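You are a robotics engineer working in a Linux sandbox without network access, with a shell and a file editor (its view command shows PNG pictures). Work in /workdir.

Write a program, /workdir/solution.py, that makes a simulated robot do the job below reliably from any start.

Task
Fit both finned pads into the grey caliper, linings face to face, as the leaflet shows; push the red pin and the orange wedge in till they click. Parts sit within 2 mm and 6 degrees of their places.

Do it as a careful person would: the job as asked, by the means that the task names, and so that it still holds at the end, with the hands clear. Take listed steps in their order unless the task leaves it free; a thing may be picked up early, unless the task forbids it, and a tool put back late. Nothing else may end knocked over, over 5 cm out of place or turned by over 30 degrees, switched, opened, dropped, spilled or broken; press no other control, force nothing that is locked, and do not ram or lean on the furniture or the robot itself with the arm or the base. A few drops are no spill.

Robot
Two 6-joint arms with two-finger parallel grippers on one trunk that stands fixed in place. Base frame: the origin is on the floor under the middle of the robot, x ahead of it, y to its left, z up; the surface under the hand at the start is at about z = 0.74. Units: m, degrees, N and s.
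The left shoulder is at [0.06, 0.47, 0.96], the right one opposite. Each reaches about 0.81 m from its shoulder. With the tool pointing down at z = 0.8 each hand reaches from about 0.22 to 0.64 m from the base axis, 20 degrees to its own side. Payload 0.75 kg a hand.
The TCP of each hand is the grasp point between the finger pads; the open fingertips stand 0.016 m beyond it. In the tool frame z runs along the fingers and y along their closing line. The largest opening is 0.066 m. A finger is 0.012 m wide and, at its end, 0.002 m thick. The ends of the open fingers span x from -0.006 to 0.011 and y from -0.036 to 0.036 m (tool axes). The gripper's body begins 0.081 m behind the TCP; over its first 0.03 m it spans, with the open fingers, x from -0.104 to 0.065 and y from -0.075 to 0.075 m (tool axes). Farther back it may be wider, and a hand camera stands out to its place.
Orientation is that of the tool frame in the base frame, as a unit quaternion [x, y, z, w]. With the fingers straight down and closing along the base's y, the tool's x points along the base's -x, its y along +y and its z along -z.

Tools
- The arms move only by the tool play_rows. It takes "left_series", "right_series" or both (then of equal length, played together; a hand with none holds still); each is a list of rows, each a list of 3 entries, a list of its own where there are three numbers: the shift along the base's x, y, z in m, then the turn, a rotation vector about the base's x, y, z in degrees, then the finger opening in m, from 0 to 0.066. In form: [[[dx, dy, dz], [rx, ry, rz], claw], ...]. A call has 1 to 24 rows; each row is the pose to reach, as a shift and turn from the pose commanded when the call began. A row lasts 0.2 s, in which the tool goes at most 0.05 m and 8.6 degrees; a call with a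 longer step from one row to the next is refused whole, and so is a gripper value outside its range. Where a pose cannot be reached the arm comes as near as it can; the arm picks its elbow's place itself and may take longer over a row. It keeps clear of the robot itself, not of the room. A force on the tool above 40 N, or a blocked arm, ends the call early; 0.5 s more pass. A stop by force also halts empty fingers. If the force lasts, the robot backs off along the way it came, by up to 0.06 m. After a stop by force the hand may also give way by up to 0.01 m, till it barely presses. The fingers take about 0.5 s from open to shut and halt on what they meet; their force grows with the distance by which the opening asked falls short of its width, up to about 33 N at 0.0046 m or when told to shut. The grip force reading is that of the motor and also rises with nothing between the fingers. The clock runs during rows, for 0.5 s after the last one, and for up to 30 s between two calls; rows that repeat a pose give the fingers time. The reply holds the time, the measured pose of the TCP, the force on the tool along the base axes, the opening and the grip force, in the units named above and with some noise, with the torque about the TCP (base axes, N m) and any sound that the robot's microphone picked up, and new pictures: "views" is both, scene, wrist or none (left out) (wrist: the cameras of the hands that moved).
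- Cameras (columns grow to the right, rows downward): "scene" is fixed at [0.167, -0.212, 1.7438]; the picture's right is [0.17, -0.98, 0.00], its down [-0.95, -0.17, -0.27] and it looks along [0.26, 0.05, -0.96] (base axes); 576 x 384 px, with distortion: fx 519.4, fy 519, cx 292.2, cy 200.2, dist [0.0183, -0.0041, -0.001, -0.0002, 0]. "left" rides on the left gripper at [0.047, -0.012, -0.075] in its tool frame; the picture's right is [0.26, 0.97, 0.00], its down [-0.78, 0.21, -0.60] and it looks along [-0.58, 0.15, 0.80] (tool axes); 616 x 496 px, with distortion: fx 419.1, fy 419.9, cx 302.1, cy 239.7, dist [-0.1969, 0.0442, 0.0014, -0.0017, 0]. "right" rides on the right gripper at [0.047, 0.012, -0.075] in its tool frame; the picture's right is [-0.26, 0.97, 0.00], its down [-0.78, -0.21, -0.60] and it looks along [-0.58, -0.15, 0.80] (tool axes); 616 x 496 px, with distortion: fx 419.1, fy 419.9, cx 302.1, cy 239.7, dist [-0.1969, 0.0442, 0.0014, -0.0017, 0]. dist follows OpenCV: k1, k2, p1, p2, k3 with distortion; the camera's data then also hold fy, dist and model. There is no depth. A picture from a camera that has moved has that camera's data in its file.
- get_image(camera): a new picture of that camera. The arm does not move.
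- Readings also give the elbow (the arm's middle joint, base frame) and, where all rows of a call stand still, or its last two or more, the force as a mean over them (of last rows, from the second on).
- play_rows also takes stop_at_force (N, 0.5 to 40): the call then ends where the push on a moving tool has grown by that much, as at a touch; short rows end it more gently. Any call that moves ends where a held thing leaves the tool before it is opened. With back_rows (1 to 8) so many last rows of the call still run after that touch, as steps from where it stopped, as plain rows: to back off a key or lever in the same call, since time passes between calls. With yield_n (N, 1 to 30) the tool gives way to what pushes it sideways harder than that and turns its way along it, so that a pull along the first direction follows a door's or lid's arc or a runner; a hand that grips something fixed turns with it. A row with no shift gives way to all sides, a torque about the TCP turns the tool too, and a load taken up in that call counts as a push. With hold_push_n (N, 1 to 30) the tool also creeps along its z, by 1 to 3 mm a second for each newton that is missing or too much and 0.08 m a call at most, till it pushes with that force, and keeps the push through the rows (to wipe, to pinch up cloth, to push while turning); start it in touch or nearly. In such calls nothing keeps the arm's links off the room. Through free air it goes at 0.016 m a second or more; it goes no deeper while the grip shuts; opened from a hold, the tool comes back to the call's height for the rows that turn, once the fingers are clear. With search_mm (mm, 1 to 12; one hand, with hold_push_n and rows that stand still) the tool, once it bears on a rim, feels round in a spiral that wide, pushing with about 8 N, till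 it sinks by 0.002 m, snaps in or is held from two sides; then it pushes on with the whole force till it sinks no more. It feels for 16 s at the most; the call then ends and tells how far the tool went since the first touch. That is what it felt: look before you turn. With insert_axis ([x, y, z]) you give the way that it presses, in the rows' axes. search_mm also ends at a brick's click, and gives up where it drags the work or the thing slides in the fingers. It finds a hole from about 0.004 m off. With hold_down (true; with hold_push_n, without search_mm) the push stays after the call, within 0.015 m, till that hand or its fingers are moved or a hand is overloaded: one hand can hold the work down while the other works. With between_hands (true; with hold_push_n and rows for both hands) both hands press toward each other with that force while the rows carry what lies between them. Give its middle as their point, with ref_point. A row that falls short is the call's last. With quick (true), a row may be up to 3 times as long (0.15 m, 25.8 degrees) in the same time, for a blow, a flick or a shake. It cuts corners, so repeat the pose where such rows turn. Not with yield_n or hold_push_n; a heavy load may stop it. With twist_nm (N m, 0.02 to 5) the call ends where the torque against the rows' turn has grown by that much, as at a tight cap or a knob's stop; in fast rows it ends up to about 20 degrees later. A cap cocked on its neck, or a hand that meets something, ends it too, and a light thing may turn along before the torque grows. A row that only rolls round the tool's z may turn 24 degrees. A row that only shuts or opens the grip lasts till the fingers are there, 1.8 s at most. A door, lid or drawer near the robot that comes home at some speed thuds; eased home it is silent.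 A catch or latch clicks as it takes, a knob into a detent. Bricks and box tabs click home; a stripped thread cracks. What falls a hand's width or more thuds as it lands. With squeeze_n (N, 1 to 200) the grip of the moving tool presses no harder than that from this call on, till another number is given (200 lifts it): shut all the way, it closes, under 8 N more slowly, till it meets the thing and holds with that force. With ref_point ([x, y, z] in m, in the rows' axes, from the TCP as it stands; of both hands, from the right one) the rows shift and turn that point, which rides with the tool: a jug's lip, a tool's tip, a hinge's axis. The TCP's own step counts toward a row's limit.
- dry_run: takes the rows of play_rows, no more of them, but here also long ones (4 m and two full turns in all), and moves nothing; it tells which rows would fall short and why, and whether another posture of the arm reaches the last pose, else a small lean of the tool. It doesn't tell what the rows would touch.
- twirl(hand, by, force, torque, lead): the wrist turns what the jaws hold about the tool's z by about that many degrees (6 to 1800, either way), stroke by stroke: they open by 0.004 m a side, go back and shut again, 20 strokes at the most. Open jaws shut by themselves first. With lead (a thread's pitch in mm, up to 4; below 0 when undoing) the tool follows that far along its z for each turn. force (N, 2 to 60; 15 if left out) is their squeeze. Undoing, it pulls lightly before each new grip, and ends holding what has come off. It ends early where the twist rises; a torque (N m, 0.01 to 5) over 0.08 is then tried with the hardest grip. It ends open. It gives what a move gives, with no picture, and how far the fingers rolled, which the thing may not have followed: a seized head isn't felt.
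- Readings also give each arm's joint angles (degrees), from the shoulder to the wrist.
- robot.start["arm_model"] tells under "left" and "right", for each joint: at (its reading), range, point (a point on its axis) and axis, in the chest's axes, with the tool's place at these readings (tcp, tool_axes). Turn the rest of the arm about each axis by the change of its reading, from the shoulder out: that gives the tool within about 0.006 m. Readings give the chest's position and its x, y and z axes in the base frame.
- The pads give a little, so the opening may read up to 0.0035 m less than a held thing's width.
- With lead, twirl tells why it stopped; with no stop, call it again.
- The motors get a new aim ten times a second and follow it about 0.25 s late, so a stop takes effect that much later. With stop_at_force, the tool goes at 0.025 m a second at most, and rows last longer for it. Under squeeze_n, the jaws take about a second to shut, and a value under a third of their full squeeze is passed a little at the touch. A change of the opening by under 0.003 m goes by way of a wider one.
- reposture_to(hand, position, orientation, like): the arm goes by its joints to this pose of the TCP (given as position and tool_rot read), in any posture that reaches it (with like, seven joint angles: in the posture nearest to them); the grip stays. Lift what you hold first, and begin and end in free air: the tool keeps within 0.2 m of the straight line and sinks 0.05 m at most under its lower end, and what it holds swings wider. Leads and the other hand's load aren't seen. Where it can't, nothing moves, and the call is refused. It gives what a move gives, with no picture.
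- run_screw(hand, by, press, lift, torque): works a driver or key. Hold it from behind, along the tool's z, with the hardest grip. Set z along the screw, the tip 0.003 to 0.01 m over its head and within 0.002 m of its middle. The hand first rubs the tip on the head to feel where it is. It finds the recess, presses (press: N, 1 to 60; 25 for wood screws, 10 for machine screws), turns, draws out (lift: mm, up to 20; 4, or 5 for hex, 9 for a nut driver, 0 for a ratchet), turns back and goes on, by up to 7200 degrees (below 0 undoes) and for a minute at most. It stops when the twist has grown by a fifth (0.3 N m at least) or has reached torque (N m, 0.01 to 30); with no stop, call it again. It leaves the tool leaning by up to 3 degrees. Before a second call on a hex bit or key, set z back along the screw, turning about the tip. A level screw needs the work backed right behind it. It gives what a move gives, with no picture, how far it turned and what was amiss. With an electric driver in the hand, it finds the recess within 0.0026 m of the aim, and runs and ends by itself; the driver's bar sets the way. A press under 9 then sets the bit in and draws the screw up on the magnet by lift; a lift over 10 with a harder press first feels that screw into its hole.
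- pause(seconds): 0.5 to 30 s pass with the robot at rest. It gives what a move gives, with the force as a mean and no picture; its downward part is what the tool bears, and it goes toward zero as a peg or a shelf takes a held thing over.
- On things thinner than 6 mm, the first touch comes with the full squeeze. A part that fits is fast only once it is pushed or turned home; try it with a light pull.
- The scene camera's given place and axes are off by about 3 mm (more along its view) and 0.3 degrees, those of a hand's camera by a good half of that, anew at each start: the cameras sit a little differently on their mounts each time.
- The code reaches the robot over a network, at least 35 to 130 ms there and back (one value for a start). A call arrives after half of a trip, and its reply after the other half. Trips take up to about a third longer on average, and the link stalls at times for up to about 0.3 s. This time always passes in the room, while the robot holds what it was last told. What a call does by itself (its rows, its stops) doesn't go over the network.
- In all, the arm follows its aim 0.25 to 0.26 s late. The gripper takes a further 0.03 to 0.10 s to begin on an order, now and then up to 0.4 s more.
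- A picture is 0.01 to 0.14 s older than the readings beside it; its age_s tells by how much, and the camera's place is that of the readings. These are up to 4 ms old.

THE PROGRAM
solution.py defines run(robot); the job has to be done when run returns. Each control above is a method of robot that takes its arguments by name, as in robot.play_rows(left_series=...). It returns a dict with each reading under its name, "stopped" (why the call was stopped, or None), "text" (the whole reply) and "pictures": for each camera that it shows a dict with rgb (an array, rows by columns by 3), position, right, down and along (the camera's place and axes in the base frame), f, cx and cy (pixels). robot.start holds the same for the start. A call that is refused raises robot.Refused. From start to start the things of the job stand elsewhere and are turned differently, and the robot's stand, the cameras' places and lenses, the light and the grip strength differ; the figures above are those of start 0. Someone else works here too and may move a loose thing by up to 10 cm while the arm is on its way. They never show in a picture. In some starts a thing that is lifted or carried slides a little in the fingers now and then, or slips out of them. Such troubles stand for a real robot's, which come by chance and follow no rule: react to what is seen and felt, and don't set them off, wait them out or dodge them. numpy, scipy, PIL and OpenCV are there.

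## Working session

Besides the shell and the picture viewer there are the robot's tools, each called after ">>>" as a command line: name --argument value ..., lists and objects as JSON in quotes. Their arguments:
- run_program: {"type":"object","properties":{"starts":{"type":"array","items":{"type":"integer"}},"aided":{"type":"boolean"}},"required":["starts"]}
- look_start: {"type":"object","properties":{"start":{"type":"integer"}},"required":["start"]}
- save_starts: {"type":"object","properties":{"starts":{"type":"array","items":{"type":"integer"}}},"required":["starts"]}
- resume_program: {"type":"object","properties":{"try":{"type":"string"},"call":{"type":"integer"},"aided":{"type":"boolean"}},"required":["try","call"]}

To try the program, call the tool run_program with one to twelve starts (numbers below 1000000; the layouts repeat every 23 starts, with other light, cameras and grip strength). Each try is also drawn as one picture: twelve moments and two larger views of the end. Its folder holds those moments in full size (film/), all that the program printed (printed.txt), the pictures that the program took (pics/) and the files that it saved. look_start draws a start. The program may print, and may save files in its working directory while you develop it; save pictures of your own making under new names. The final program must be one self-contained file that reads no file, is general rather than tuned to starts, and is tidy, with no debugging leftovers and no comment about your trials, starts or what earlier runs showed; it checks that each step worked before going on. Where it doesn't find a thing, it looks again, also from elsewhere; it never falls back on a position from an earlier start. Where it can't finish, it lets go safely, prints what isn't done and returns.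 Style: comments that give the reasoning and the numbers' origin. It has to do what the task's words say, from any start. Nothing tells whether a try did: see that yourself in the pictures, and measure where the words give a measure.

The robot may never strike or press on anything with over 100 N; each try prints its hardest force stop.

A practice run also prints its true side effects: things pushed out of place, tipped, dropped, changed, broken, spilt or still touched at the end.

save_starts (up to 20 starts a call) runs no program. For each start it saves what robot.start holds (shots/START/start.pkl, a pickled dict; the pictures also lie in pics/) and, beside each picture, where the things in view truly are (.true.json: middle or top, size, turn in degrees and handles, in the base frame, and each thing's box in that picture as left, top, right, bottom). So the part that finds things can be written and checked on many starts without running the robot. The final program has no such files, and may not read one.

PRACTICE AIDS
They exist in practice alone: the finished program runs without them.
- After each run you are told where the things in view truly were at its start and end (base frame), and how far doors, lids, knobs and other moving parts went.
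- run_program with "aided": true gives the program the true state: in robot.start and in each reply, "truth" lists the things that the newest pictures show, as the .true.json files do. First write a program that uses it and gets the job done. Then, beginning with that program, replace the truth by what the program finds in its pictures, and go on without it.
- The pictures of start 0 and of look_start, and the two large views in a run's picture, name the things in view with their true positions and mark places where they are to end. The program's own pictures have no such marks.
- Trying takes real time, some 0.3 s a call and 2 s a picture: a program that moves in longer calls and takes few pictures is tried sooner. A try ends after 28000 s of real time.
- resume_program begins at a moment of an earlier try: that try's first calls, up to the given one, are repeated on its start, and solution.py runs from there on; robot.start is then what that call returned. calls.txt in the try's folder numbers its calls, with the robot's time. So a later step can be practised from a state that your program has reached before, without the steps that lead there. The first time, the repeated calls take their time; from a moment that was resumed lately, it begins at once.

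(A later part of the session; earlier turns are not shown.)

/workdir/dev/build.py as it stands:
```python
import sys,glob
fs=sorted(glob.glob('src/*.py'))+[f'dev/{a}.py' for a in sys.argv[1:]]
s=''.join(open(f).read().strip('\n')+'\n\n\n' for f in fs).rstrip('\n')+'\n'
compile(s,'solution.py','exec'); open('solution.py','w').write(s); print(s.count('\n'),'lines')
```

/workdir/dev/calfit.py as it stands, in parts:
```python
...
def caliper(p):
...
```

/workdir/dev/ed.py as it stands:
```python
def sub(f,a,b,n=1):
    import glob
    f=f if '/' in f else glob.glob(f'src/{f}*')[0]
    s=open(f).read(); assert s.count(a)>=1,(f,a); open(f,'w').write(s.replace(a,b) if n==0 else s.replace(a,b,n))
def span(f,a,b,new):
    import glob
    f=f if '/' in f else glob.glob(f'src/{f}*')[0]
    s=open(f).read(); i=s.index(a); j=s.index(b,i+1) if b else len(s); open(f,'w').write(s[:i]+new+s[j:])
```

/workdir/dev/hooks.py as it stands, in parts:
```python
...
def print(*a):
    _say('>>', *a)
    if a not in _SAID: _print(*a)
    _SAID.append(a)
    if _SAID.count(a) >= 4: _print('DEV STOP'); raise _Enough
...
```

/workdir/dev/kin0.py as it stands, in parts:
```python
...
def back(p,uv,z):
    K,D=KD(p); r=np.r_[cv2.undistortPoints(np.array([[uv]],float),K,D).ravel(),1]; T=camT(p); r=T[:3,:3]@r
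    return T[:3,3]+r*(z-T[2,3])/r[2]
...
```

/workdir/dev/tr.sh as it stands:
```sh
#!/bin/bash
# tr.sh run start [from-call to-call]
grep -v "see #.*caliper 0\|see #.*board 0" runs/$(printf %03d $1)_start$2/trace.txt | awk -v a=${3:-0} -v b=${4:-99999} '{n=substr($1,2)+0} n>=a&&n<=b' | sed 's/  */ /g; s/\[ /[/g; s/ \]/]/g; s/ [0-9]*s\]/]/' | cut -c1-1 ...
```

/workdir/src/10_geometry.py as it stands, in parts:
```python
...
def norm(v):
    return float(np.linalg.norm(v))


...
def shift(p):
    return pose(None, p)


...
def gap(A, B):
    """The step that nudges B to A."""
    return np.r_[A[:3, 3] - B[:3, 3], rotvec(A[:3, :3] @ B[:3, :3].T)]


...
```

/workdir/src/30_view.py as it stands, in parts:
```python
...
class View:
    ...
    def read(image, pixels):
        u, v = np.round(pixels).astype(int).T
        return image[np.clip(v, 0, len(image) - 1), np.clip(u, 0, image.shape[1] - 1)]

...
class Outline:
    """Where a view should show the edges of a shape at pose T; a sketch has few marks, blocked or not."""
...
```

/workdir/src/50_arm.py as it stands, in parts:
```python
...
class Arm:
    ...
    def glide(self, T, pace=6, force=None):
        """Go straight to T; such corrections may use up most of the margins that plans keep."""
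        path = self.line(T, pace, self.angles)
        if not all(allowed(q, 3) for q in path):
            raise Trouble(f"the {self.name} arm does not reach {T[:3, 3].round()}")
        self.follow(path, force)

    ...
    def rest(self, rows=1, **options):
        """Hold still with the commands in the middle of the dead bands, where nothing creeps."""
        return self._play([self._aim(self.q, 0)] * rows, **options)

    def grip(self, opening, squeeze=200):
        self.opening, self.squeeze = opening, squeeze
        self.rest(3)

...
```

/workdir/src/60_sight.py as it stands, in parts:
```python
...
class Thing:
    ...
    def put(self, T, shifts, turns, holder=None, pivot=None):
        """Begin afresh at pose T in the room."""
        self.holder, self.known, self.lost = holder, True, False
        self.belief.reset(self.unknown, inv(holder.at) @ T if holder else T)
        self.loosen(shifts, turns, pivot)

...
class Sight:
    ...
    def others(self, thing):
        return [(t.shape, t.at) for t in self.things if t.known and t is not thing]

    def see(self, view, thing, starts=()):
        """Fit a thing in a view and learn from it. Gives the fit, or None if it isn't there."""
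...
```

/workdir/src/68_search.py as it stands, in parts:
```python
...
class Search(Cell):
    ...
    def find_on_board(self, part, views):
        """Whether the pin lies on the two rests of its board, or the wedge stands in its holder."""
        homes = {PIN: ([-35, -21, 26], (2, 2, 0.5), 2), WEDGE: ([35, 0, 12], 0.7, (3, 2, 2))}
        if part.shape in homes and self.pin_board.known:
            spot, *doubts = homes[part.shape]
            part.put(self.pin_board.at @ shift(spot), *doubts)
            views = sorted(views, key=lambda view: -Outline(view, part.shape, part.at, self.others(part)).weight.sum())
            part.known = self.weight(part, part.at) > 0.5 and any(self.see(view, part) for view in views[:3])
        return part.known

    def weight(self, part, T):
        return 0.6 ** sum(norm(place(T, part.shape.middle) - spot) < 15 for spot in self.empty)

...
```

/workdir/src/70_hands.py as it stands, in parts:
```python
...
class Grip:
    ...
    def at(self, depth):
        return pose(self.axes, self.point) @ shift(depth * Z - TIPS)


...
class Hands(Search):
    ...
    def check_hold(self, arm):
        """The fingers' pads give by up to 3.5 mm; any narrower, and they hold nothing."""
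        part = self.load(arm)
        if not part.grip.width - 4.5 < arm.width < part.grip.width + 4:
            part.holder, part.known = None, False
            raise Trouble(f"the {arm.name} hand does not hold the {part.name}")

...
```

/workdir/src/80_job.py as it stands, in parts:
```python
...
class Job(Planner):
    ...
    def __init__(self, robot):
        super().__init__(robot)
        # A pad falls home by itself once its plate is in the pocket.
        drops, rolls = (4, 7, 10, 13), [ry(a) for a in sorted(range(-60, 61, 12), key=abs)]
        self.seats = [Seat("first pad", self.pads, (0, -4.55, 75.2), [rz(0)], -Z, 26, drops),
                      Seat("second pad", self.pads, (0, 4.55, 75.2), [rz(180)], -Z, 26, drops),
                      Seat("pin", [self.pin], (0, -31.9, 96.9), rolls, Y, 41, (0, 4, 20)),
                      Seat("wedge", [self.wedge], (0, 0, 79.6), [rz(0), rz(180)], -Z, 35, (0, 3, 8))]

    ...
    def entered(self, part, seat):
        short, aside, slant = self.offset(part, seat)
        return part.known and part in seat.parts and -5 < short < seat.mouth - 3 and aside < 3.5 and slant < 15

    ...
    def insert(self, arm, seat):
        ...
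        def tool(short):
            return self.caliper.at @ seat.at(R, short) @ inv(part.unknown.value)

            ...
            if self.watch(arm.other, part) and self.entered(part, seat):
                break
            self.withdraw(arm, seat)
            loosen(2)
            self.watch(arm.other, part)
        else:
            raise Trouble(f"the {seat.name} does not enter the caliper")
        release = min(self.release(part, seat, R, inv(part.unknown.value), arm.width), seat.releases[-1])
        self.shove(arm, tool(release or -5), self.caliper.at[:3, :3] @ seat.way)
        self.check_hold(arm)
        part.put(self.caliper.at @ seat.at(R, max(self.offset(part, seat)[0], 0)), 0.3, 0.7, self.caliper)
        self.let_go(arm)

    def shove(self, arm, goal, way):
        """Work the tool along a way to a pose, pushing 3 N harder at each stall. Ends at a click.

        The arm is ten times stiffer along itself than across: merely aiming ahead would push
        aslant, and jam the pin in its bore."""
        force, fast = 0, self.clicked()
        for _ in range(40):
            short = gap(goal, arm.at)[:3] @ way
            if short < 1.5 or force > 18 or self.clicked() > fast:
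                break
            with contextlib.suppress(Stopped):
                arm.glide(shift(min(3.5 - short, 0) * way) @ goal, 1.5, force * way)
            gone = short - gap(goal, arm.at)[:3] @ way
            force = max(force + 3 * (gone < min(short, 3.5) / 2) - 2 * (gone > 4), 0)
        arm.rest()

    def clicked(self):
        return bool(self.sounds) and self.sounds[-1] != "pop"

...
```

```bash
cd /workdir && python3 - <<'EOF'
exec(open('dev/ed.py').read())
span('68',"            spot, *doubts = homes","        return part.known",'''            spot, *doubts = homes[part.shape]
            home = self.pin_board.at @ shift(spot)
            part.put(home, *doubts)
            views = sorted(views, key=lambda view: -Outline(view, part.shape, home, self.others(part)).weight.sum())
            seen = self.weight(part, home) > 0.5 and any(self.see(view, part) for view in views[:3])
            part.known = seen and norm(gap(part.at, home)) < 10  # any farther off, it is the wood that was seen
''')
EOF
bash dev/tr.sh 28 32 170 206 | cut -c1-120; echo; bash dev/tr.sh 28 32 300 360 | cut -c1-120
```

```text
[171] see #91 r pin 0.38 n112 [0.4 1. 0.1 -0.5 -0. -0.3]
[173] see #93 r pin 0.35 n110 [0.3 1.1 0.3 0.3 -0. -0.5]
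[179] insert right pin
[180] see #94 r pin 0.62 n49 [0.3 0.5 2.8 5.8 0. -0.2]
[182] see #96 r pin 0.52 n48 [-0.1 0.4 0.2 -0.5 0. -0.]
[184] view from l [-208. 121. 107.] q [-73. 14. 112. 60. 45. -46.]
[184] see #98 l pin 0.54 n114 [-1. -2. 1.6 0.6 -0. 0.7]
[186] see #100 r pin 0.51 n46 [0.1 0. -0.3 -0.8 -0. -0.3]
[187] see #102 l pin 0.38 n114 [-0. -0.3 -0.1 -0.9 0. -0.4]
[195] push [-0.1 8.9 0.3] 0N miss [0.8 -2.7 -2.5] F [-13.7, -23.3, 2.9] w 6.6 q2 72
[196] see #104 l pin 0.42 n97 [-0.1 -0.1 0.3 -0. 0. -0.]
[196] entered True nose [0.9 -37.9 -2.6] tail [0.7 -37.9 -2.1]
[197] push [-0.7 3.5 2.1] 0N miss [2.4 -3.5 -3.3] F [-10.5, -18.0, 5.1] w 6.6 q2 72
[198] push [-2.4 3.5 3.3] 3N miss [2.9 -3.4 -3.3] F [12.0, 9.9, -3.0] w 6.6 q2 72
[199] push [-2.9 3.5 3.3] 6N miss [3.5 -3.2 -3.5] F [9.2, 1.5, -3.1] w 6.6 q2 72
[200] push [-3.5 3.5 3.5] 9N miss [4.6 -2.3 -1.8] F [-3.8, -21.4, -6.2] w 6.8 q2 72
[201] !! ['heard: thud']
[202] STOPPED
[202] push [-4.6 3.5 1.8] 12N miss [-10.7 22.8 9.8] F [4.8, 6.6, -1.0] w 0.0 q2 71
[203] push [10.7 3.5 -9.8] 10N miss [-14. 21.4 9.3] F [-14.9, -21.5, 2.6] w 0.0 q2 63
[204] >> Trouble: the right hand does not hold the pin.
[206] measure pin pin

[300] view from l [-159. 89. 38.] q [-63. 23. 115. 103. 26. -111.]
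[300] see #142 l pin 0.47 n129 [-0.3 0.5 1.2 2.8 0. 0.8]
[302] see #144 r pin 0.51 n30 [0. -0. 0. 0.3 0. 0.]
[303] see #146 l pin 0.49 n132 [0.1 -0.5 -0.6 -0.8 -0. -0.2]
[307] push [0.4 8.8 0.3] 0N miss [-0.4 -0.3 0.1] F [-14.9, -15.6, 0.8] w 6.6 q2 67
[308] see #148 l pin 0.43 n114 [0. 0.5 0.1 0.4 0. 0.2]
[308] entered True nose [-0.4 -34.6 0.4] tail [-0.3 -34.6 0.1]
[309] push [0.3 3.5 -0.] 0N miss [-0.3 -0.3 0.6] F [-16.7, -16.8, 0.6] w 6.6 q2 66
[310] push [0.3 3.5 -0.6] 0N miss [-0.2 -0.2 -0.3] F [-15.9, -16.4, 0.0] w 6.6 q2 65
[311] push [0.2 3.5 0.3] 0N miss [-0.4 -1. -0.1] F [-17.2, -17.5, 1.1] w 6.6 q2 64
[312] push [0.4 3.5 0.1] 0N miss [-0.2 -1.5 0.1] F [-15.1, -17.4, 2.4] w 6.6 q2 63
[313] push [0.2 3.5 -0.1] 0N miss [1. -2.7 -0.9] F [-14.1, -17.2, 3.7] w 6.6 q2 63
[314] push [-1. 3.5 0.9] 3N miss [1.7 -2.9 -1.5] F [-13.2, -21.5, 5.3] w 6.6 q2 62
[315] push [-1.7 3.5 1.5] 6N miss [2.1 -3.2 -1.8] F [-7.1, -19.0, 7.3] w 6.6 q2 62
[317] STOPPED
[317] push [-2.1 3.5 1.8] 9N miss [1.5 -3.5 -1.9] F [-3.6, -2.5, -1.2] w 6.6 q2 62
[319] STOPPED
[319] push [-1.5 3.5 1.9] 12N miss [1.1 -2.2 -1.8] F [-2.0, -2.6, -1.2] w 6.6 q2 62
[321] STOPPED
[321] push [-1.1 3.5 1.8] 15N miss [0.5 -1.3 -1.9] F [-9.7, -10.0, -2.8] w 6.6 q2 62
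[323] STOPPED
[323] push [-0.5 3.5 1.9] 15N miss [0.9 0.6 -1.5] F [2.2, 3.2, -1.6] w 6.6 q2 62
[325] STOPPED
[325] push [-0.9 3.5 1.5] 13N miss [1.3 -2. -1.7] F [1.6, 2.5, 0.2] w 6.6 q2 61
[327] STOPPED
[327] push [-1.3 3.5 1.7] 16N miss [1.1 -0.6 -1.6] F [-3.7, -3.2, -1.7] w 6.6 q2 61
[328] push [-1.1 3.5 1.6] 16N miss [-0.8 6.3 0.3] F [-19.7, -32.8, 0.7] w 6.6 q2 58
[330] STOPPED
[330] push [0.8 3.5 -0.3] 14N miss [-0.7 -3.9 0.4] F [1.1, 2.4, -1.3] w 6.6 q2 58
[332] STOPPED
[332] push [0.7 3.5 -0.4] 17N miss [-0.4 -3.1 0.5] F [-9.0, -10.2, -3.3] w 6.6 q2 58
[335] entered True nose [-0. -0.2 -0.] tail [0. -0.2 -0.]
[335] measure pin pin
[340] see #151 l pin 0.61 n79 [-0.1 -1. -0.7 -0. -0. 0.2]
[340] see #152 l pin 0.53 n79 [0.7 0.5 -0. -0.1 0. -0.3]
[340] entered True nose [0.6 -12.5 -0.7] tail [0.5 -12.5 -0.6]
[340] press pin pin
[344] push [0.6 3.5 -0.4] 0N miss [0.3 -0.2 -0.1] F [-13.3, -12.9, 3.6] w 0.0 q2 76
[345] push [-0.3 3.5 0.1] 0N miss [2.4 -2.3 -0.6] F [-10.6, -13.6, 6.1] w 0.0 q2 75
[346] push [-2.4 3.5 0.6] 3N miss [2.1 -2. -0.6] F [-13.2, -17.9, 3.9] w 0.0 q2 75
[347] push [-2.1 3.5 0.6] 6N miss [0.8 0. 0.3] F [-12.4, -18.5, 4.5] w 0.0 q2 75
[348] push [-0.8 3.5 -0.3] 6N miss [0.8 0.4 0.1] F [-14.1, -18.5, 3.5] w 0.0 q2 74
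[349] !! ['heard: snap']
[349] push [-0.8 3.5 -0.1] 6N miss [1.3 0.3 0.] F [-13.4, -19.6, 3.2] w 0.0 q2 73
[351] push [-0.1 -27.2 16.] 0N miss [-0.3 0.4 -1.] F [14.2, 12.8, -6.3] w 0.0 q2 79
[351] entered True nose [0.6 -12.5 -0.7] tail [0.5 -12.5 -0.6]
[351] measure pin pin
[356] see #155 l pin 0.50 n38 [0. 0.1 -0. -0.1 -0. 0.2]
[356] see #156 l pin 0.39 n43 [0. -0.2 -0. -0.2 -0. 0.1]
[356] entered True nose [-0.1 -0.1 -0.2] tail [0.1 -0.1 0.1]
[356] inspect wedge
```

```bash
cd /workdir && cat > dev/pinstat.py <<'EOF'
import sys,glob,re,numpy as np
num=lambda s:np.array(re.findall(r'-?\d+\.?\d*',s),float)
what=sys.argv[1]
for r in sys.argv[2:]:
  for d in sorted(glob.glob(f'runs/{int(r):03d}_start*')):
    try: L=open(d+'/trace.txt').read().split('\n')
    except: continue
    on=False; o=''
    for l in L:
        if ' insert ' in l: on=l.endswith(what); k=0; o+='\n'+d[5:].replace('start','')+' ' if on else ''
        elif on and re.search(r'measure|Trouble',l): on=False
        elif on and 'entered' in l:
            v=num(l.split('nose')[1]); o+='%s(%.1f %.1f %.1f) '%('E' if 'True' in l else 'x',*v[:3])
        elif on and ' push ' in l:
            f=int(re.search(r'(\d+)N',l)[1]); m=num(l.split('miss')[1])[:3]
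            o+='%d[%.0f,%.0f] '%(f,m[0],m[2] if what=='pin' else m[1]) if f else '.'
        elif on and 'STOPPED' in l: o+='S'
        elif on and 'heard' in l: o+=l.split()[-1][:4]+' '
    print(o.replace('-0,','0,').replace('-0]','0]'),end='')
print()
EOF
python3 dev/pinstat.py pin 22 23 24 25 28
```

```text
022_10 .E(0.4 -36.8 -0.6) .....3[0,0] 1[0,0] 4[0,0] 4[0,0] 7[-1,0] 7[-1,0] 7[0,0] E(0.0 -4.7 -0.0) 
022_13 .E(0.6 -34.3 -0.4) ....3[0,0] 3[1,0] 3[2,-1] 6[0,0] 4[1,0] 4[1,-1] E(0.0 -4.0 0.0) 
022_7 .x(0.3 -38.9 3.9) .3[2,0] 1[0,1] x(0.0 -49.3 4.1) .x(-0.6 -39.7 3.7) ....x(0.0 -49.6 4.1) .E(-1.9 -37.8 1.1) ...3[0,0] 3[0,0] 3[0,0] 3[0,0] 6[0,0] E(-0.0 -20.7 0.0) 
023_23 .E(0.8 -35.4 -0.4) ....3[1,-1] 1[1,-1] 1[2,-1] 4[1,0] 7[0,0] 5[0,0] 5[0,0] 5[0,0] snap 5[0,0] E(0.0 -0.0 -0.0) 
023_25 .E(0.2 -36.1 -0.1) ........3[1,-1] 6[1,-1] 9[0,0] 7[0,0] snap 5[0,1] E(-0.0 -0.4 -0.0) 
023_32 .E(-0.0 -35.3 -0.4) .....3[1,-1] 3[1,-1] 3[1,-1] 3[1,-1] 3[1,-1] 6[1,-1] 9[0,1] 7[0,0] 5[0,0] snap 5[0,0] E(-0.0 0.0 -0.0) 
023_35 .E(0.1 -36.2 -0.5) .....3[0,0] 3[0,1] 3[0,0] 3[1,0] 6[0,0] 6[0,1] 6[0,0] 6[0,0] snap 6[1,0] E(-0.0 0.0 0.0) 
023_39 .E(0.0 -35.6 -0.6) ....3[0,-1] 1[0,-1] 4[1,-1] 4[1,-1] 7[0,0] 5[0,0] 8[0,1] snap 6[0,0] E(-0.0 -0.1 -0.0) 
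023_40 .E(1.3 -34.7 0.2) .3[0,0] 1[0,1] 1[0,1] 4[0,1] 4[0,1] 4[1,0] 7[0,0] 5[0,0] 5[0,0] E(0.0 -3.0 0.0) 
023_41 .E(0.1 -33.6 0.5) ....3[0,0] 1[0,0] 4[0,0] 4[0,0] 4[0,0] 4[0,0] 4[0,0] snap 2[0,0] E(0.0 -0.0 0.0) 
023_45 .E(0.7 -35.1 -0.4) .....3[1,0] 3[1,0] 3[2,-1] 6[1,0] 6[0,0] 6[0,0] E(-0.0 -5.2 0.0) 
024_49 .E(0.7 -34.6 -0.2) ......3[1,-1] 6[1,-1] 9[-1,1] 7[0,1] E(0.0 -5.1 -0.0) 
025_70 .E(0.8 -34.7 -0.4) .......3[1,-1] 6[1,-1] 9[0,0] 9[0,-1] 12[0,-1] 12[0,-1] 15[0,-1] S13[0,0] S13[0,0] S16[0,0] E(0.0 -0.0 -0.0) 
025_73 .E(0.6 -35.2 -0.0) .......3[0,0] 3[0,-1] 3[0,0] 3[0,0] 3[0,0] snap 3[0,0] E(-0.0 0.0 -0.0) 
025_74 .E(0.9 -35.2 -0.2) .....3[0,0] 3[0,0] 3[0,0] 6[0,0] 6[0,0] 4[1,0] 4[1,0] snap 4[0,0] E(-0.0 -0.0 0.0) 
025_75 .E(-0.1 -36.2 -0.1) ..3[0,0] 1[0,0] 1[0,0] 1[0,0] 1[0,0] 1[0,0] 1[0,0] 4[1,0] 4[1,0] 4[1,0] 7[0,0] E(0.0 -4.0 0.0) 
025_77 .E(-0.2 -35.4 0.1) .......3[1,-1] 6[0,0] 4[0,0] 4[0,0] E(-0.0 -3.6 -0.0) 
025_80 .E(0.4 -35.0 -0.4) ....3[1,-1] 3[0,0] 3[0,0] 6[0,0] 6[0,0] 6[0,0] 6[0,0] snap 4[1,0] E(-0.0 -0.0 -0.0) 
025_83 .E(0.0 -35.3 0.1) ..3[0,0] 1[0,0] 1[0,0] 1[0,0] 1[0,0] 4[0,0] 4[0,0] 4[0,-1] 4[1,0] 4[0,0] 4[0,0] snap 4[0,0] E(0.0 -0.0 0.0) 
025_84 .E(-0.1 -35.3 0.0) .......3[1,0] 6[0,0] 6[0,0] 6[0,0] E(0.0 -4.1 -0.0) 
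028_1 
028_1 .E(0.6 -36.6 -0.3) .....3[0,-1] 1[0,-1] 4[1,-1] 4[1,-1] 7[-1,0] 5[0,0] snap 3[0,0] E(-0.0 0.0 -0.0) 
028_2 
028_2 .x(0.2 -38.1 -0.4) .3[2,0] 1[1,0] x(0.5 -50.0 -0.2) .E(0.3 -36.5 0.3) .....3[1,0] 3[0,1] 3[1,0] 6[0,1] 4[0,1] 4[0,0] 4[0,0] E(-0.0 -3.9 -0.0) 
028_20 .E(0.5 -35.5 -0.5) .....3[0,1] 1[1,0] 4[1,0] 7[1,0] 7[1,0] 5[0,0] 5[0,0] snap 5[0,0] E(-0.0 -0.1 -0.0) 
028_32 thud 
028_32 .E(0.9 -37.9 -2.6) .3[3,-3] 6[4,-4] 9[5,-2] thud S12[-11,10] 10[-14,9] 
028_32 .E(-0.4 -34.6 0.4) .....3[2,-2] 6[2,-2] S9[2,-2] S12[1,-2] S15[0,-2] S15[1,-2] S13[1,-2] S16[1,-2] 16[-1,0] S14[-1,0] S17[0,0] E(-0.0 -0.2 -0.0) 
028_40 
028_40 .E(0.2 -35.9 -0.3) .....3[0,0] 3[0,1] 3[1,0] 6[0,0] 6[0,1] 4[0,1] E(-0.0 -3.5 0.0) 
028_77 .E(0.5 -34.9 0.3) .......3[1,-1] 3[1,0] 1[1,-1] 1[1,-1] 4[1,-1] 4[0,-1] snap 4[1,-1] E(-0.0 -0.1 0.0) 
028_80 
```

```bash
cd /workdir && python3 dev/pinstat.py pad 23 25 | sed 's/ [0-9.]*\[[-0-9,]*\]/ f/g; s/E(-*0.0 -*0.0 [0-9.]*) $//' | cut -c1-200; python3 dev/pinstat.py wedge 23 25 28| cut -c1-170
```

```text
023_23 .x(1.1 -0.4 23.6) ..x(2.5 -1.1 38.0) .E(-0.4 -0.0 18.3) ..
023_23 .E(-0.4 0.2 18.8) ..E(-0.1 -0.0 0.2) 
023_25 .E(-0.2 0.5 19.3) ...
023_25 .x(0.9 -0.1 23.6) ....x(0.6 -0.0 37.3) .x(1.1 0.0 25.3) ..x(2.1 0.1 35.9) .x(0.8 0.9 25.7) ...x(1.4 1.4 37.0) .x(0.8 0.3 25.0) ...x(0.9 -0.1 35.2) .E(0.1 -0.6 19.6) ..E(-0.0 0.2 0.3) 
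023_32 .x(0.8 1.5 24.2) f f x(-0.0 1.8 36.4) .E(0.4 0.0 21.4) ...
023_32 .E(0.3 -0.5 19.7) ...E(0.3 -0.3 0.5) 
023_35 .E(0.2 0.3 19.7) ...
023_35 .E(-0.4 -0.7 19.9) ..E(0.4 -0.1 0.2) 
023_39 .x(1.0 0.2 24.0) ..x(1.6 -1.4 42.1) 
023_39 .x(1.7 -1.4 25.5) f f x(2.1 -2.0 42.1) .x(1.2 -1.5 25.5) ...x(0.8 -3.1 39.4) .x(-0.5 -0.9 25.0) ...x(0.4 -0.5 39.8) .x(1.4 -0.8 24.3) f x(2.5 -3.4 39.8) .x(1.1 -0.9 25.3) f x(2.8 -2.8 47.5) 
023_39 .x(0.5 -1.0 25.0) ...x(0.4 -0.9 35.6) .E(0.6 0.2 20.3) f E(0.5 0.1 0.0) 
023_40 .E(0.3 0.6 20.5) ...
023_40 .x(1.0 0.1 25.1) ...x(0.4 -0.6 35.0) .E(0.3 0.2 20.2) f E(0.2 0.3 0.2) 
023_41 .x(2.7 -1.5 26.2) ..x(3.1 -1.9 35.3) .x(1.5 -0.8 25.7) ..x(2.1 -1.4 36.1) .E(0.0 0.7 20.2) f 
023_41 .E(-0.3 -0.3 20.6) .....E(0.0 -0.3 0.9) 
023_45 .E(0.8 0.3 21.5) f 
023_45 .E(0.5 -0.1 22.8) f f f E(-0.0 0.3 0.2) 
025_70 .x(2.3 -0.4 25.1) f x(3.7 -2.3 41.8) .E(-0.4 0.7 19.4) ...
025_70 .x(1.2 -0.0 23.3) ...x(3.0 0.4 40.4) .E(-0.3 -0.8 18.8) ..E(-0.2 0.1 0.2) 
025_73 .E(0.1 -0.2 18.8) ..
025_73 .E(-0.3 -0.4 19.0) ..E(-0.3 0.0 0.2) 
025_74 .E(-0.3 0.5 19.5) f 
025_74 .x(0.9 -0.1 23.5) .....x(1.1 -0.2 35.2) .E(0.1 -0.0 19.7) ..E(-0.1 0.1 0.0) 
025_75 .x(0.7 -0.2 23.8) f f .x(1.5 0.2 35.2) .x(0.9 -0.1 23.5) ....x(1.6 -0.4 36.6) .E(-0.3 -0.3 19.1) ....
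025_75 .x(1.7 0.2 24.8) ..x(1.7 0.7 35.9) .E(-0.3 -0.4 21.8) ...E(-0.2 -0.0 0.2) 
025_77 .E(-0.3 0.2 19.5) f 
025_77 .E(0.1 -0.4 18.7) .E(-0.1 0.2 0.1) 
025_80 .E(-0.4 0.4 18.8) f 
025_80 .x(1.3 2.8 26.2) ..x(0.1 4.0 36.3) .x(-0.5 1.8 26.0) ..x(-1.1 1.5 36.1) .x(1.1 0.5 25.7) ..x(0.1 1.6 36.9) .x(1.0 -0.0 23.3) ...x(1.0 0.3 38.1) .E(-0.5 -0.1 20.3) f E(-0.0 0.0 0.4) 
025_83 .x(0.7 -0.8 25.8) ..x(1.5 -1.6 35.9) .E(-0.3 0.3 21.0) f f .
025_83 .E(-0.1 -0.5 19.9) ....E(-0.2 0.2 0.1) 
025_84 .E(0.4 0.6 20.3) .....
025_84 .E(0.7 -0.2 19.5) ..E(0.1 0.3 0.1) 

023_23 .E(-0.9 0.1 26.0) ......snap .E(-0.0 0.0 0.2) 
023_25 .E(0.3 -0.2 29.3) ........snap .E(0.0 0.0 0.4) 
023_32 .E(1.3 -0.6 30.2) .3[-2,-2] 1[0,0] .3[0,-1] 3[0,-2] snap 1[0,0] E(0.0 0.0 0.6) 
023_35 .E(0.3 0.1 29.0) ........snap 3[-1,0] pop' E(0.0 -0.0 1.0) 
023_39 
023_40 .E(0.3 -0.5 28.8) .........snap .E(0.0 0.0 0.0) 
023_41 
023_45 .E(0.1 1.0 28.2) ........snap .E(0.0 -0.0 0.0) 
025_70 .E(-1.4 0.1 28.1) .......snap .E(-0.0 0.0 0.5) 
025_73 .E(0.1 -0.8 28.3) .......snap 3[0,0] E(0.0 0.0 0.2) 
025_74 .E(0.6 0.0 29.4) ........3[-1,0] 1[0,0] snap 4[0,1] pop' E(-0.0 0.0 1.3) 
025_75 .E(1.8 0.4 27.9) ......snap .E(-0.0 -0.0 0.4) 
025_77 .E(0.5 -1.3 27.4) ........snap 3[0,1] E(0.0 -0.0 -0.0) 
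025_80 .E(0.5 -0.2 29.4) .....3[2,0] 3[2,1] 1[2,1] .snap .E(-0.0 0.0 -0.0) 
025_83 .E(-0.5 0.7 28.0) .......snap 3[0,1] E(-0.0 -0.0 0.1) 
025_84 .E(0.6 0.8 29.5) .3[-2,-2] 1[0,-2] .....snap .E(0.0 -0.0 0.0) 
028_1 .E(-0.5 -0.2 28.2) ........snap 3[0,0] E(0.0 0.0 0.4) 
028_2 .E(0.4 -0.1 29.1) .......snap .E(-0.0 0.0 0.5) 
028_20 .E(-0.1 0.2 29.7) .........snap 3[1,-1] E(0.0 0.0 0.2) 
028_32 
028_32 .E(0.5 -0.6 28.7) .......snap .E(0.0 0.0 0.4) 
028_40 thud 
028_77 .E(-0.8 -0.1 28.1) ....3[0,-1] 1[0,0] .snap .E(0.0 -0.0 0.2) 
```

```bash
cd /workdir && python3 - <<'EOF'
exec(open('dev/ed.py').read())
sub('80',"rolls, Y, 41, (0, 4, 20))","rolls, Y, 40, (0, 4, 20))")
span('80',"        force, fast = 0, self.clicked()","    def clicked",'''        force, steer, fast = 0, 0 * way, self.clicked()
        for _ in range(40):
            short = gap(goal, arm.at)[:3] @ way
            if short < 1.5 or force > 18 or self.clicked() > fast:
                break
            with contextlib.suppress(Stopped):
                arm.glide(shift(min(3.5 - short, 0) * way) @ goal, 1.5, force * way + steer)
            self.check_hold(arm)
            miss = gap(goal, arm.at)[:3]
            gone = short - miss @ way
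            force = max(force + 3 * (gone < min(short, 3.5) / 2) - 2 * (gone > 4), 0)
            # A blocked tool also strays from its line; up to 2 N for each mm bring it back.
            steer = 0.6 * steer + 0.8 * np.clip(miss - (miss @ way) * way, -1.5, 1.5) * (force > 0)
        arm.rest()

''')
sub('80','''        self.shove(arm, tool(release or -5), self.caliper.at[:3, :3] @ seat.way)
        self.check_hold(arm)
''','''        self.shove(arm, tool(release or -5), self.caliper.at[:3, :3] @ seat.way)
''')
sub('70',"        if not part.grip.width - 4.5 < arm.width < part.grip.width + 4:","        if part and not part.grip.width - 4.5 < arm.width < part.grip.width + 4:")
EOF
python3 dev/build.py hooks; python3 -c "print([(s,s%23) for s in (102,108,111,113,114,103,105,109)])"
```

```text
2067 lines
[(102, 10), (108, 16), (111, 19), (113, 21), (114, 22), (103, 11), (105, 13), (109, 17)]
```

>>> run_program --starts '[102,108,111,113,114,103,105,109]'

```text
start 102: the simulator could not run this start; take another

start 108: the program ran to its end; ended at 754 s after 313 calls; force stops 1, the hardest at 40 N; side effects: none; picture: runs/029_start108/film.png
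truly, at the start (base frame, m): finned pad middle [0.386, -0.058, 0.743], turned 130.0 degrees; finned pad middle [0.565, -0.248, 0.743], turned -143.0 degrees; pad pin middle [0.43, -0.228, 0.766], turned -14.0 degrees; transport wedge middle [0.49, -0.264, 0.779], turned -118.0 degrees; address label middle [0.54, -0.49, 0.815], turned -90.0 degrees; pad board middle [0.45, 0.015, 0.752], turned -90.0 degrees; chain box middle [0.375, -0.43, 0.754], turned -2.0 degrees; label feeder middle [0.566, -0.49, 0.777], turned -90.0 degrees; cleat box middle [0.36, -0.51, 0.753], turned 3.0 degrees; pin board middle [0.459, -0.247, 0.754], turned -118.0 degrees; sealant bottle middle [0.335, -0.585, 0.777], turned -90.0 degrees; rim tape roll middle [0.42, -0.585, 0.753], turned -90.0 degrees; bar end stopper middle [0.4, 0.242, 0.768], turned -90.0 degrees; lock collar middle [0.4, 0.303, 0.772], turned 2.0 degrees
truly, at the end (base frame, m): finned pad middle [0.5, -0.127, 0.834], turned -90.0 degrees; finned pad middle [0.5, -0.113, 0.834], turned 90.0 degrees; pad pin middle [0.5, -0.127, 0.837], turned -2.0 degrees; transport wedge middle [0.5, -0.12, 0.847], turned -89.0 degrees; lock collar middle [0.4, 0.303, 0.772], turned 2.0 degrees; flanged grip middle [0.4, 0.397, 0.772], turned -3.0 degrees; bar end stopper middle [0.4, 0.242, 0.768], turned -90.0 degrees; right grip rest middle [0.4, 0.36, 0.756], turned -90.0 degrees; chain box middle [0.375, -0.43, 0.754], turned -2.0 degrees; cleat box middle [0.36, -0.51, 0.753], turned 3.0 degrees; pin board middle [0.465, -0.24, 0.754], turned -117.0 degrees; address label middle [0.54, -0.49, 0.815], turned -90.0 degrees; sealant bottle middle [0.335, -0.585, 0.777], turned -90.0 degrees; rim tape roll middle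 [0.42, -0.585, 0.753], turned -90.0 degrees; label feeder middle [0.566, -0.49, 0.777], turned -90.0 degrees
Trouble: stopped in row 6 (right hand): the force on the tool passed its limit at 40 N (the readings are from after the stop).
Trouble: the wedge is not to be found.
Both pads, the pin and the wedge are fitted.

start 111: the program ran to its end; ended at 677 s after 298 calls; force stops 0; side effects: none; picture: runs/029_start111/film.png
truly, at the start (base frame, m): finned pad middle [0.3, 0.168, 0.743], turned 112.0 degrees; finned pad middle [0.495, 0.204, 0.743], turned 104.0 degrees; pad pin middle [0.341, -0.012, 0.766], turned -6.0 degrees; transport wedge middle [0.406, -0.039, 0.779], turned -110.0 degrees; pin board middle [0.373, -0.027, 0.754], turned -110.0 degrees; pad board middle [0.423, 0.242, 0.752], turned -73.0 degrees; chain box middle [0.325, -0.23, 0.754], turned -2.0 degrees; address label middle [0.49, -0.29, 0.815], turned -90.0 degrees; brake leaflet middle [0.624, 0.183, 0.873], turned -88.0 degrees; bar end stopper middle [0.35, 0.442, 0.768], turned -90.0 degrees; cleat box middle [0.31, -0.31, 0.753], turned 3.0 degrees; label feeder middle [0.516, -0.29, 0.777], turned -90.0 degrees; lock collar middle [0.35, 0.503, 0.772], turned 2.0 degrees; rim tape roll middle [0.37, -0.385, 0.753], turned -90.0 degrees; right grip rest middle [0.35, 0.56, 0.756], turned -90.0 degrees
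truly, at the end (base frame, m): finned pad middle [0.45, 0.073, 0.834], turned -90.0 degrees; finned pad middle [0.45, 0.087, 0.834], turned 90.0 degrees; pad pin middle [0.45, 0.073, 0.837], turned 0.0 degrees; transport wedge middle [0.45, 0.08, 0.847], turned -90.0 degrees; sealant bottle middle [0.285, -0.385, 0.777], turned -90.0 degrees; cleat box middle [0.31, -0.31, 0.753], turned 3.0 degrees; bar end stopper middle [0.35, 0.442, 0.768], turned -90.0 degrees; rim tape roll middle [0.37, -0.385, 0.753], turned -90.0 degrees; address label middle [0.49, -0.29, 0.815], turned -90.0 degrees; chain box middle [0.325, -0.23, 0.754], turned -2.0 degrees; lock collar middle [0.35, 0.503, 0.772], turned 2.0 degrees; pad board middle [0.423, 0.242, 0.752], turned -73.0 degrees; label feeder middle [0.516, -0.29, 0.777], turned -90.0 degrees; shipping carton left bottom flap middle [0.328, -0.535, 0.748], turned to 0.0 degrees (shut 90.0, open 0.0); shipping carton left wall middle [0.415, -0.535, 0.748], turned to 2.0 degrees (shut 90.0, open 0.0); right grip rest middle [0.35, 0.56, 0.756], turned -90.0 degrees
truly, parts that move: shipping carton left bottom flap turns from 90 (shut) to 0 (open) degrees: 0 at the start, 0 to 0 on the way, 0 at the end; shipping carton left wall turns from 90 (shut) to 0 (open) degrees: 2 at the start, 2 to 2 on the way, 2 at the end; shipping carton front bottom flap turns from 90 (shut) to 0 (open) degrees: 0 at the start, 0 to 0 on the way, 0 at the end
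Both pads, the pin and the wedge are fitted.

start 113: the program ran to its end; ended at 498 s after 215 calls; force stops 0; side effects: none; picture: runs/029_start113/film.png
truly, at the start (base frame, m): finned pad middle [0.36, 0.046, 0.743], turned 156.0 degrees; finned pad middle [0.528, -0.078, 0.743], turned -85.0 degrees; pad pin middle [0.312, -0.056, 0.766], turned -15.0 degrees; transport wedge middle [0.371, -0.093, 0.779], turned -119.0 degrees; pad board middle [0.4, 0.215, 0.752], turned -90.0 degrees; chain box middle [0.325, -0.23, 0.754], turned -2.0 degrees; address label middle [0.49, -0.29, 0.815], turned -90.0 degrees; pin board middle [0.341, -0.076, 0.754], turned -119.0 degrees; cleat box middle [0.31, -0.31, 0.753], turned 3.0 degrees; sealant bottle middle [0.285, -0.385, 0.777], turned -90.0 degrees; bar end stopper middle [0.35, 0.442, 0.768], turned -90.0 degrees; label feeder middle [0.516, -0.29, 0.777], turned -90.0 degrees; rim tape roll middle [0.37, -0.385, 0.753], turned -90.0 degrees; brake leaflet middle [0.668, 0.095, 0.873], turned -91.0 degrees; lock collar middle [0.35, 0.503, 0.772], turned 2.0 degrees
truly, at the end (base frame, m): finned pad middle [0.45, 0.073, 0.834], turned -90.0 degrees; finned pad middle [0.45, 0.087, 0.834], turned 90.0 degrees; pad pin middle [0.45, 0.073, 0.836], turned 0.0 degrees; transport wedge middle [0.45, 0.08, 0.847], turned -90.0 degrees; sealant bottle middle [0.285, -0.385, 0.777], turned -90.0 degrees; cleat box middle [0.31, -0.31, 0.753], turned 3.0 degrees; bar end stopper middle [0.35, 0.442, 0.768], turned -90.0 degrees; rim tape roll middle [0.37, -0.385, 0.753], turned -90.0 degrees; address label middle [0.49, -0.29, 0.815], turned -90.0 degrees; chain box middle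 [0.325, -0.23, 0.754], turned -2.0 degrees; lock collar middle [0.35, 0.503, 0.772], turned 2.0 degrees; pad board middle [0.4, 0.215, 0.752], turned -90.0 degrees; label feeder middle [0.516, -0.29, 0.777], turned -90.0 degrees; shipping carton left bottom flap middle [0.328, -0.535, 0.748], turned to 0.0 degrees (shut 90.0, open 0.0); right grip rest middle [0.35, 0.56, 0.756], turned -90.0 degrees; shipping carton left wall middle [0.415, -0.535, 0.748], turned to 2.0 degrees (shut 90.0, open 0.0)
truly, parts that move: shipping carton left bottom flap turns from 90 (shut) to 0 (open) degrees: 0 at the start, 0 to 0 on the way, 0 at the end; shipping carton left wall turns from 90 (shut) to 0 (open) degrees: 2 at the start, 2 to 2 on the way, 2 at the end; shipping carton front bottom flap turns from 90 (shut) to 0 (open) degrees: 0 at the start, 0 to 0 on the way, 0 at the end
Both pads, the pin and the wedge are fitted.

start 114: the program ran to its end; ended at 620 s after 241 calls; force stops 0; side effects: bp pad is still touched; picture: runs/029_start114/film.png
truly, at the start (base frame, m): finned pad middle [0.364, 0.289, 0.743], turned -8.0 degrees; finned pad middle [0.521, 0.193, 0.743], turned -46.0 degrees; pad pin middle [0.362, -0.026, 0.766], turned 12.0 degrees; transport wedge middle [0.432, -0.033, 0.779], turned -92.0 degrees; pin board middle [0.397, -0.031, 0.754], turned -92.0 degrees; chain box middle [0.375, -0.18, 0.754], turned -2.0 degrees; address label middle [0.54, -0.24, 0.815], turned -90.0 degrees; cleat box middle [0.36, -0.26, 0.753], turned 3.0 degrees; pad board middle [0.45, 0.265, 0.752], turned -90.0 degrees; label feeder middle [0.566, -0.24, 0.777], turned -90.0 degrees; sealant bottle middle [0.335, -0.335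, 0.777], turned -90.0 degrees; bar end stopper middle [0.4, 0.492, 0.768], turned -90.0 degrees; rim tape roll middle [0.42, -0.335, 0.753], turned -90.0 degrees; lock collar middle [0.4, 0.553, 0.772], turned 2.0 degrees; brake leaflet middle [0.723, 0.108, 0.873], turned -89.0 degrees
truly, at the end (base frame, m): finned pad middle [0.5, 0.123, 0.834], turned -90.0 degrees; finned pad middle [0.295, 0.062, 0.771], turned 146.0 degrees; pad pin middle [0.362, -0.026, 0.766], turned 12.0 degrees; transport wedge middle [0.432, -0.033, 0.779], turned -92.0 degrees; pin board middle [0.397, -0.031, 0.754], turned -92.0 degrees; chain box middle [0.375, -0.18, 0.754], turned -2.0 degrees; pad board middle [0.45, 0.265, 0.752], turned -90.0 degrees; cleat box middle [0.36, -0.26, 0.753], turned 3.0 degrees; address label middle [0.54, -0.24, 0.815], turned -90.0 degrees; sealant bottle middle [0.335, -0.335, 0.777], turned -90.0 degrees; right grip rest middle [0.4, 0.61, 0.756], turned -90.0 degrees; flanged grip middle [0.4, 0.647, 0.772], turned -3.0 degrees; label feeder middle [0.566, -0.24, 0.777], turned -90.0 degrees; rim tape roll middle [0.42, -0.335, 0.753], turned -90.0 degrees; brake leaflet middle [0.723, 0.108, 0.873], turned -89.0 degrees
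truly, parts that move: shipping carton left bottom flap turns from 90 (shut) to 0 (open) degrees: 0 at the start, 0 to 0 on the way, 0 at the end; shipping carton front bottom flap turns from 90 (shut) to 0 (open) degrees: 0 at the start, 0 to 0 on the way, 0 at the end; shipping carton left wall turns from 90 (shut) to 0 (open) degrees: 2 at the start, 2 to 2 on the way, 2 at the end; shipping carton left top flap turns from 90 (shut) to 0 (open) degrees: 0 at the start, 0 to 0 on the way, 0 at the end
Trouble: stopped in row 9 (left hand): the held thing left the tool.
Trouble: the left hand does not hold the pad.
Trouble: the second pad is held so that its seat is out of reach.
DEV STOP

start 103: the program ran to its end; ended at 484 s after 206 calls; force stops 0; side effects: none; picture: runs/029_start103/film.png
truly, at the start (base frame, m): finned pad middle [0.476, 0.31, 0.743], turned -99.0 degrees; finned pad middle [0.315, -0.007, 0.743], turned -90.0 degrees; pad pin middle [0.389, -0.032, 0.766], turned 15.0 degrees; transport wedge middle [0.459, -0.035, 0.779], turned -89.0 degrees; pad board middle [0.45, 0.215, 0.752], turned -90.0 degrees; pin board middle [0.424, -0.035, 0.754], turned -89.0 degrees; chain box middle [0.375, -0.23, 0.754], turned -2.0 degrees; cleat box middle [0.36, -0.31, 0.753], turned 3.0 degrees; address label middle [0.54, -0.29, 0.815], turned -90.0 degrees; bar end stopper middle [0.4, 0.442, 0.768], turned -90.0 degrees; sealant bottle middle [0.335, -0.385, 0.777], turned -90.0 degrees; label feeder middle [0.566, -0.29, 0.777], turned -90.0 degrees; lock collar middle [0.4, 0.503, 0.772], turned 2.0 degrees; rim tape roll middle [0.42, -0.385, 0.753], turned -90.0 degrees; brake leaflet middle [0.726, 0.11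, 0.873], turned -91.0 degrees; right grip rest middle [0.4, 0.56, 0.756], turned -90.0 degrees
truly, at the end (base frame, m): finned pad middle [0.5, 0.073, 0.834], turned -90.0 degrees; finned pad middle [0.5, 0.087, 0.834], turned 90.0 degrees; pad pin middle [0.5, 0.073, 0.836], turned 1.0 degrees; transport wedge middle [0.5, 0.08, 0.847], turned -90.0 degrees; sealant bottle middle [0.335, -0.385, 0.777], turned -90.0 degrees; cleat box middle [0.36, -0.31, 0.753], turned 3.0 degrees; chain box middle [0.375, -0.23, 0.754], turned -2.0 degrees; rim tape roll middle [0.42, -0.385, 0.753], turned -90.0 degrees; lock collar middle [0.4, 0.503, 0.772], turned 2.0 degrees; address label middle [0.54, -0.29, 0.815], turned -90.0 degrees; pad board middle [0.45, 0.215, 0.752], turned -90.0 degrees; shipping carton left bottom flap middle [0.378, -0.535, 0.748], turned to 0.0 degrees (shut 90.0, open 0.0); right grip rest middle [0.4, 0.56, 0.756], turned -90.0 degrees; label feeder middle [0.566, -0.29, 0.777], turned -90.0 degrees; shipping carton front bottom flap middle [0.374, -0.565, 0.742], turned to 0.0 degrees (shut 90.0, open 0.0); flanged grip middle [0.4, 0.597, 0.772], turned -3.0 degrees
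truly, parts that move: shipping carton left bottom flap turns from 90 (shut) to 0 (open) degrees: 0 at the start, 0 to 0 on the way, 0 at the end; shipping carton front bottom flap turns from 90 (shut) to 0 (open) degrees: 0 at the start, 0 to 0 on the way, 0 at the end; shipping carton left wall turns from 90 (shut) to 0 (open) degrees: 2 at the start, 2 to 2 on the way, 2 at the end
Both pads, the pin and the wedge are fitted.

start 105: the program ran to its end; ended at 599 s after 254 calls; force stops 1, the hardest at 40 N; side effects: none; picture: runs/029_start105/film.png
truly, at the start (base frame, m): finned pad middle [0.432, 0.297, 0.743], turned -6.0 degrees; finned pad middle [0.341, 0.127, 0.743], turned -61.0 degrees; pad pin middle [0.366, -0.053, 0.766], turned -20.0 degrees; transport wedge middle [0.422, -0.095, 0.779], turned -124.0 degrees; pin board middle [0.393, -0.075, 0.754], turned -124.0 degrees; chain box middle [0.375, -0.23, 0.754], turned -2.0 degrees; address label middle [0.54, -0.29, 0.815], turned -90.0 degrees; cleat box middle [0.36, -0.31, 0.753], turned 3.0 degrees; pad board middle [0.45, 0.215, 0.752], turned -90.0 degrees; bar end stopper middle [0.4, 0.442, 0.768], turned -90.0 degrees; sealant bottle middle [0.335, -0.385, 0.777], turned -90.0 degrees; label feeder middle [0.566, -0.29, 0.777], turned -90.0 degrees; lock collar middle [0.4, 0.503, 0.772], turned 2.0 degrees; rim tape roll middle [0.42, -0.385, 0.753], turned -90.0 degrees; brake leaflet middle [0.712, 0.051, 0.873], turned -89.0 degrees
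truly, at the end (base frame, m): finned pad middle [0.5, 0.087, 0.834], turned 90.0 degrees; finned pad middle [0.5, 0.073, 0.834], turned -90.0 degrees; pad pin middle [0.5, 0.073, 0.836], turned 0.0 degrees; transport wedge middle [0.5, 0.08, 0.847], turned -92.0 degrees; sealant bottle middle [0.335, -0.385, 0.777], turned -90.0 degrees; cleat box middle [0.36, -0.31, 0.753], turned 3.0 degrees; rim tape roll middle [0.42, -0.385, 0.753], turned -90.0 degrees; chain box middle [0.375, -0.23, 0.754], turned -2.0 degrees; address label middle [0.54, -0.29, 0.815], turned -90.0 degrees; pad board middle [0.45, 0.215, 0.752], turned -90.0 degrees; shipping carton left bottom flap middle [0.378, -0.535, 0.748], turned to 0.0 degrees (shut 90.0, open 0.0); right grip rest middle [0.4, 0.56, 0.756], turned -90.0 degrees; label feeder middle [0.566, -0.29, 0.777], turned -90.0 degrees; shipping carton front bottom flap middle [0.374, -0.565, 0.742], turned to 0.0 degrees (shut 90.0, open 0.0); flanged grip middle [0.4, 0.597, 0.772], turned -3.0 degrees; shipping carton left wall middle [0.465, -0.535, 0.748], turned to 2.0 degrees (shut 90.0, open 0.0)
truly, parts that move: shipping carton left bottom flap turns from 90 (shut) to 0 (open) degrees: 0 at the start, 0 to 0 on the way, 0 at the end; shipping carton front bottom flap turns from 90 (shut) to 0 (open) degrees: 0 at the start, 0 to 0 on the way, 0 at the end; shipping carton left wall turns from 90 (shut) to 0 (open) degrees: 2 at the start, 2 to 2 on the way, 2 at the end
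Trouble: stopped in row 1 (right hand): the force on the tool passed its limit at 40 N (the readings are from after the stop).
Both pads, the pin and the wedge are fitted.

start 109: the program ran to its end; ended at 488 s after 212 calls; force stops 0; side effects: none; picture: runs/029_start109/film.png
truly, at the start (base frame, m): finned pad middle [0.469, 0.155, 0.743], turned 149.0 degrees; finned pad middle [0.456, -0.157, 0.743], turned -68.0 degrees; pad pin middle [0.329, -0.028, 0.766], turned 12.0 degrees; transport wedge middle [0.399, -0.035, 0.779], turned -92.0 degrees; chain box middle [0.325, -0.23, 0.754], turned -2.0 degrees; address label middle [0.49, -0.29, 0.815], turned -90.0 degrees; pad board middle [0.399, 0.215, 0.752], turned -90.0 degrees; cleat box middle [0.31, -0.31, 0.753], turned 3.0 degrees; pin board middle [0.364, -0.033, 0.754], turned -92.0 degrees; sealant bottle middle [0.285, -0.385, 0.777], turned -90.0 degrees; label feeder middle [0.516, -0.29, 0.777], turned -90.0 degrees; rim tape roll middle [0.37, -0.385, 0.753], turned -90.0 degrees; brake leaflet middle [0.641, 0.212, 0.873], turned -78.0 degrees; bar end stopper middle [0.35, 0.442, 0.768], turned -90.0 degrees
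truly, at the end (base frame, m): finned pad middle [0.45, 0.073, 0.834], turned -90.0 degrees; finned pad middle [0.45, 0.087, 0.834], turned 90.0 degrees; pad pin middle [0.45, 0.073, 0.836], turned 1.0 degrees; transport wedge middle [0.45, 0.08, 0.847], turned -90.0 degrees; sealant bottle middle [0.285, -0.385, 0.777], turned -90.0 degrees; cleat box middle [0.31, -0.31, 0.753], turned 3.0 degrees; rim tape roll middle [0.37, -0.385, 0.753], turned -90.0 degrees; address label middle [0.49, -0.29, 0.815], turned -90.0 degrees; chain box middle [0.325, -0.23, 0.754], turned -2.0 degrees; pad board middle [0.399, 0.215, 0.752], turned -90.0 degrees; label feeder middle [0.516, -0.29, 0.777], turned -90.0 degrees; shipping carton left bottom flap middle [0.328, -0.535, 0.748], turned to 0.0 degrees (shut 90.0, open 0.0); shipping carton left wall middle [0.415, -0.535, 0.748], turned to 2.0 degrees (shut 90.0, open 0.0); shipping carton front bottom flap middle [0.324, -0.565, 0.742], turned to 0.0 degrees (shut 90.0, open 0.0); right grip rest middle [0.35, 0.56, 0.756], turned -90.0 degrees; shipping carton middle [0.415, -0.565, 0.742], turned -90.0 degrees
truly, parts that move: shipping carton left bottom flap turns from 90 (shut) to 0 (open) degrees: 0 at the start, 0 to 0 on the way, 0 at the end; shipping carton left wall turns from 90 (shut) to 0 (open) degrees: 2 at the start, 2 to 2 on the way, 2 at the end; shipping carton front bottom flap turns from 90 (shut) to 0 (open) degrees: 0 at the start, 0 to 0 on the way, 0 at the end; shipping carton left top flap turns from 90 (shut) to 0 (open) degrees: 0 at the start, 0 to 0 on the way, 0 at the end; shipping carton front top flap turns from 90 (shut) to 0 (open) degrees: 0 at the start, 0 to 0 on the way,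 0 at the end
Both pads, the pin and the wedge are fitted.
```

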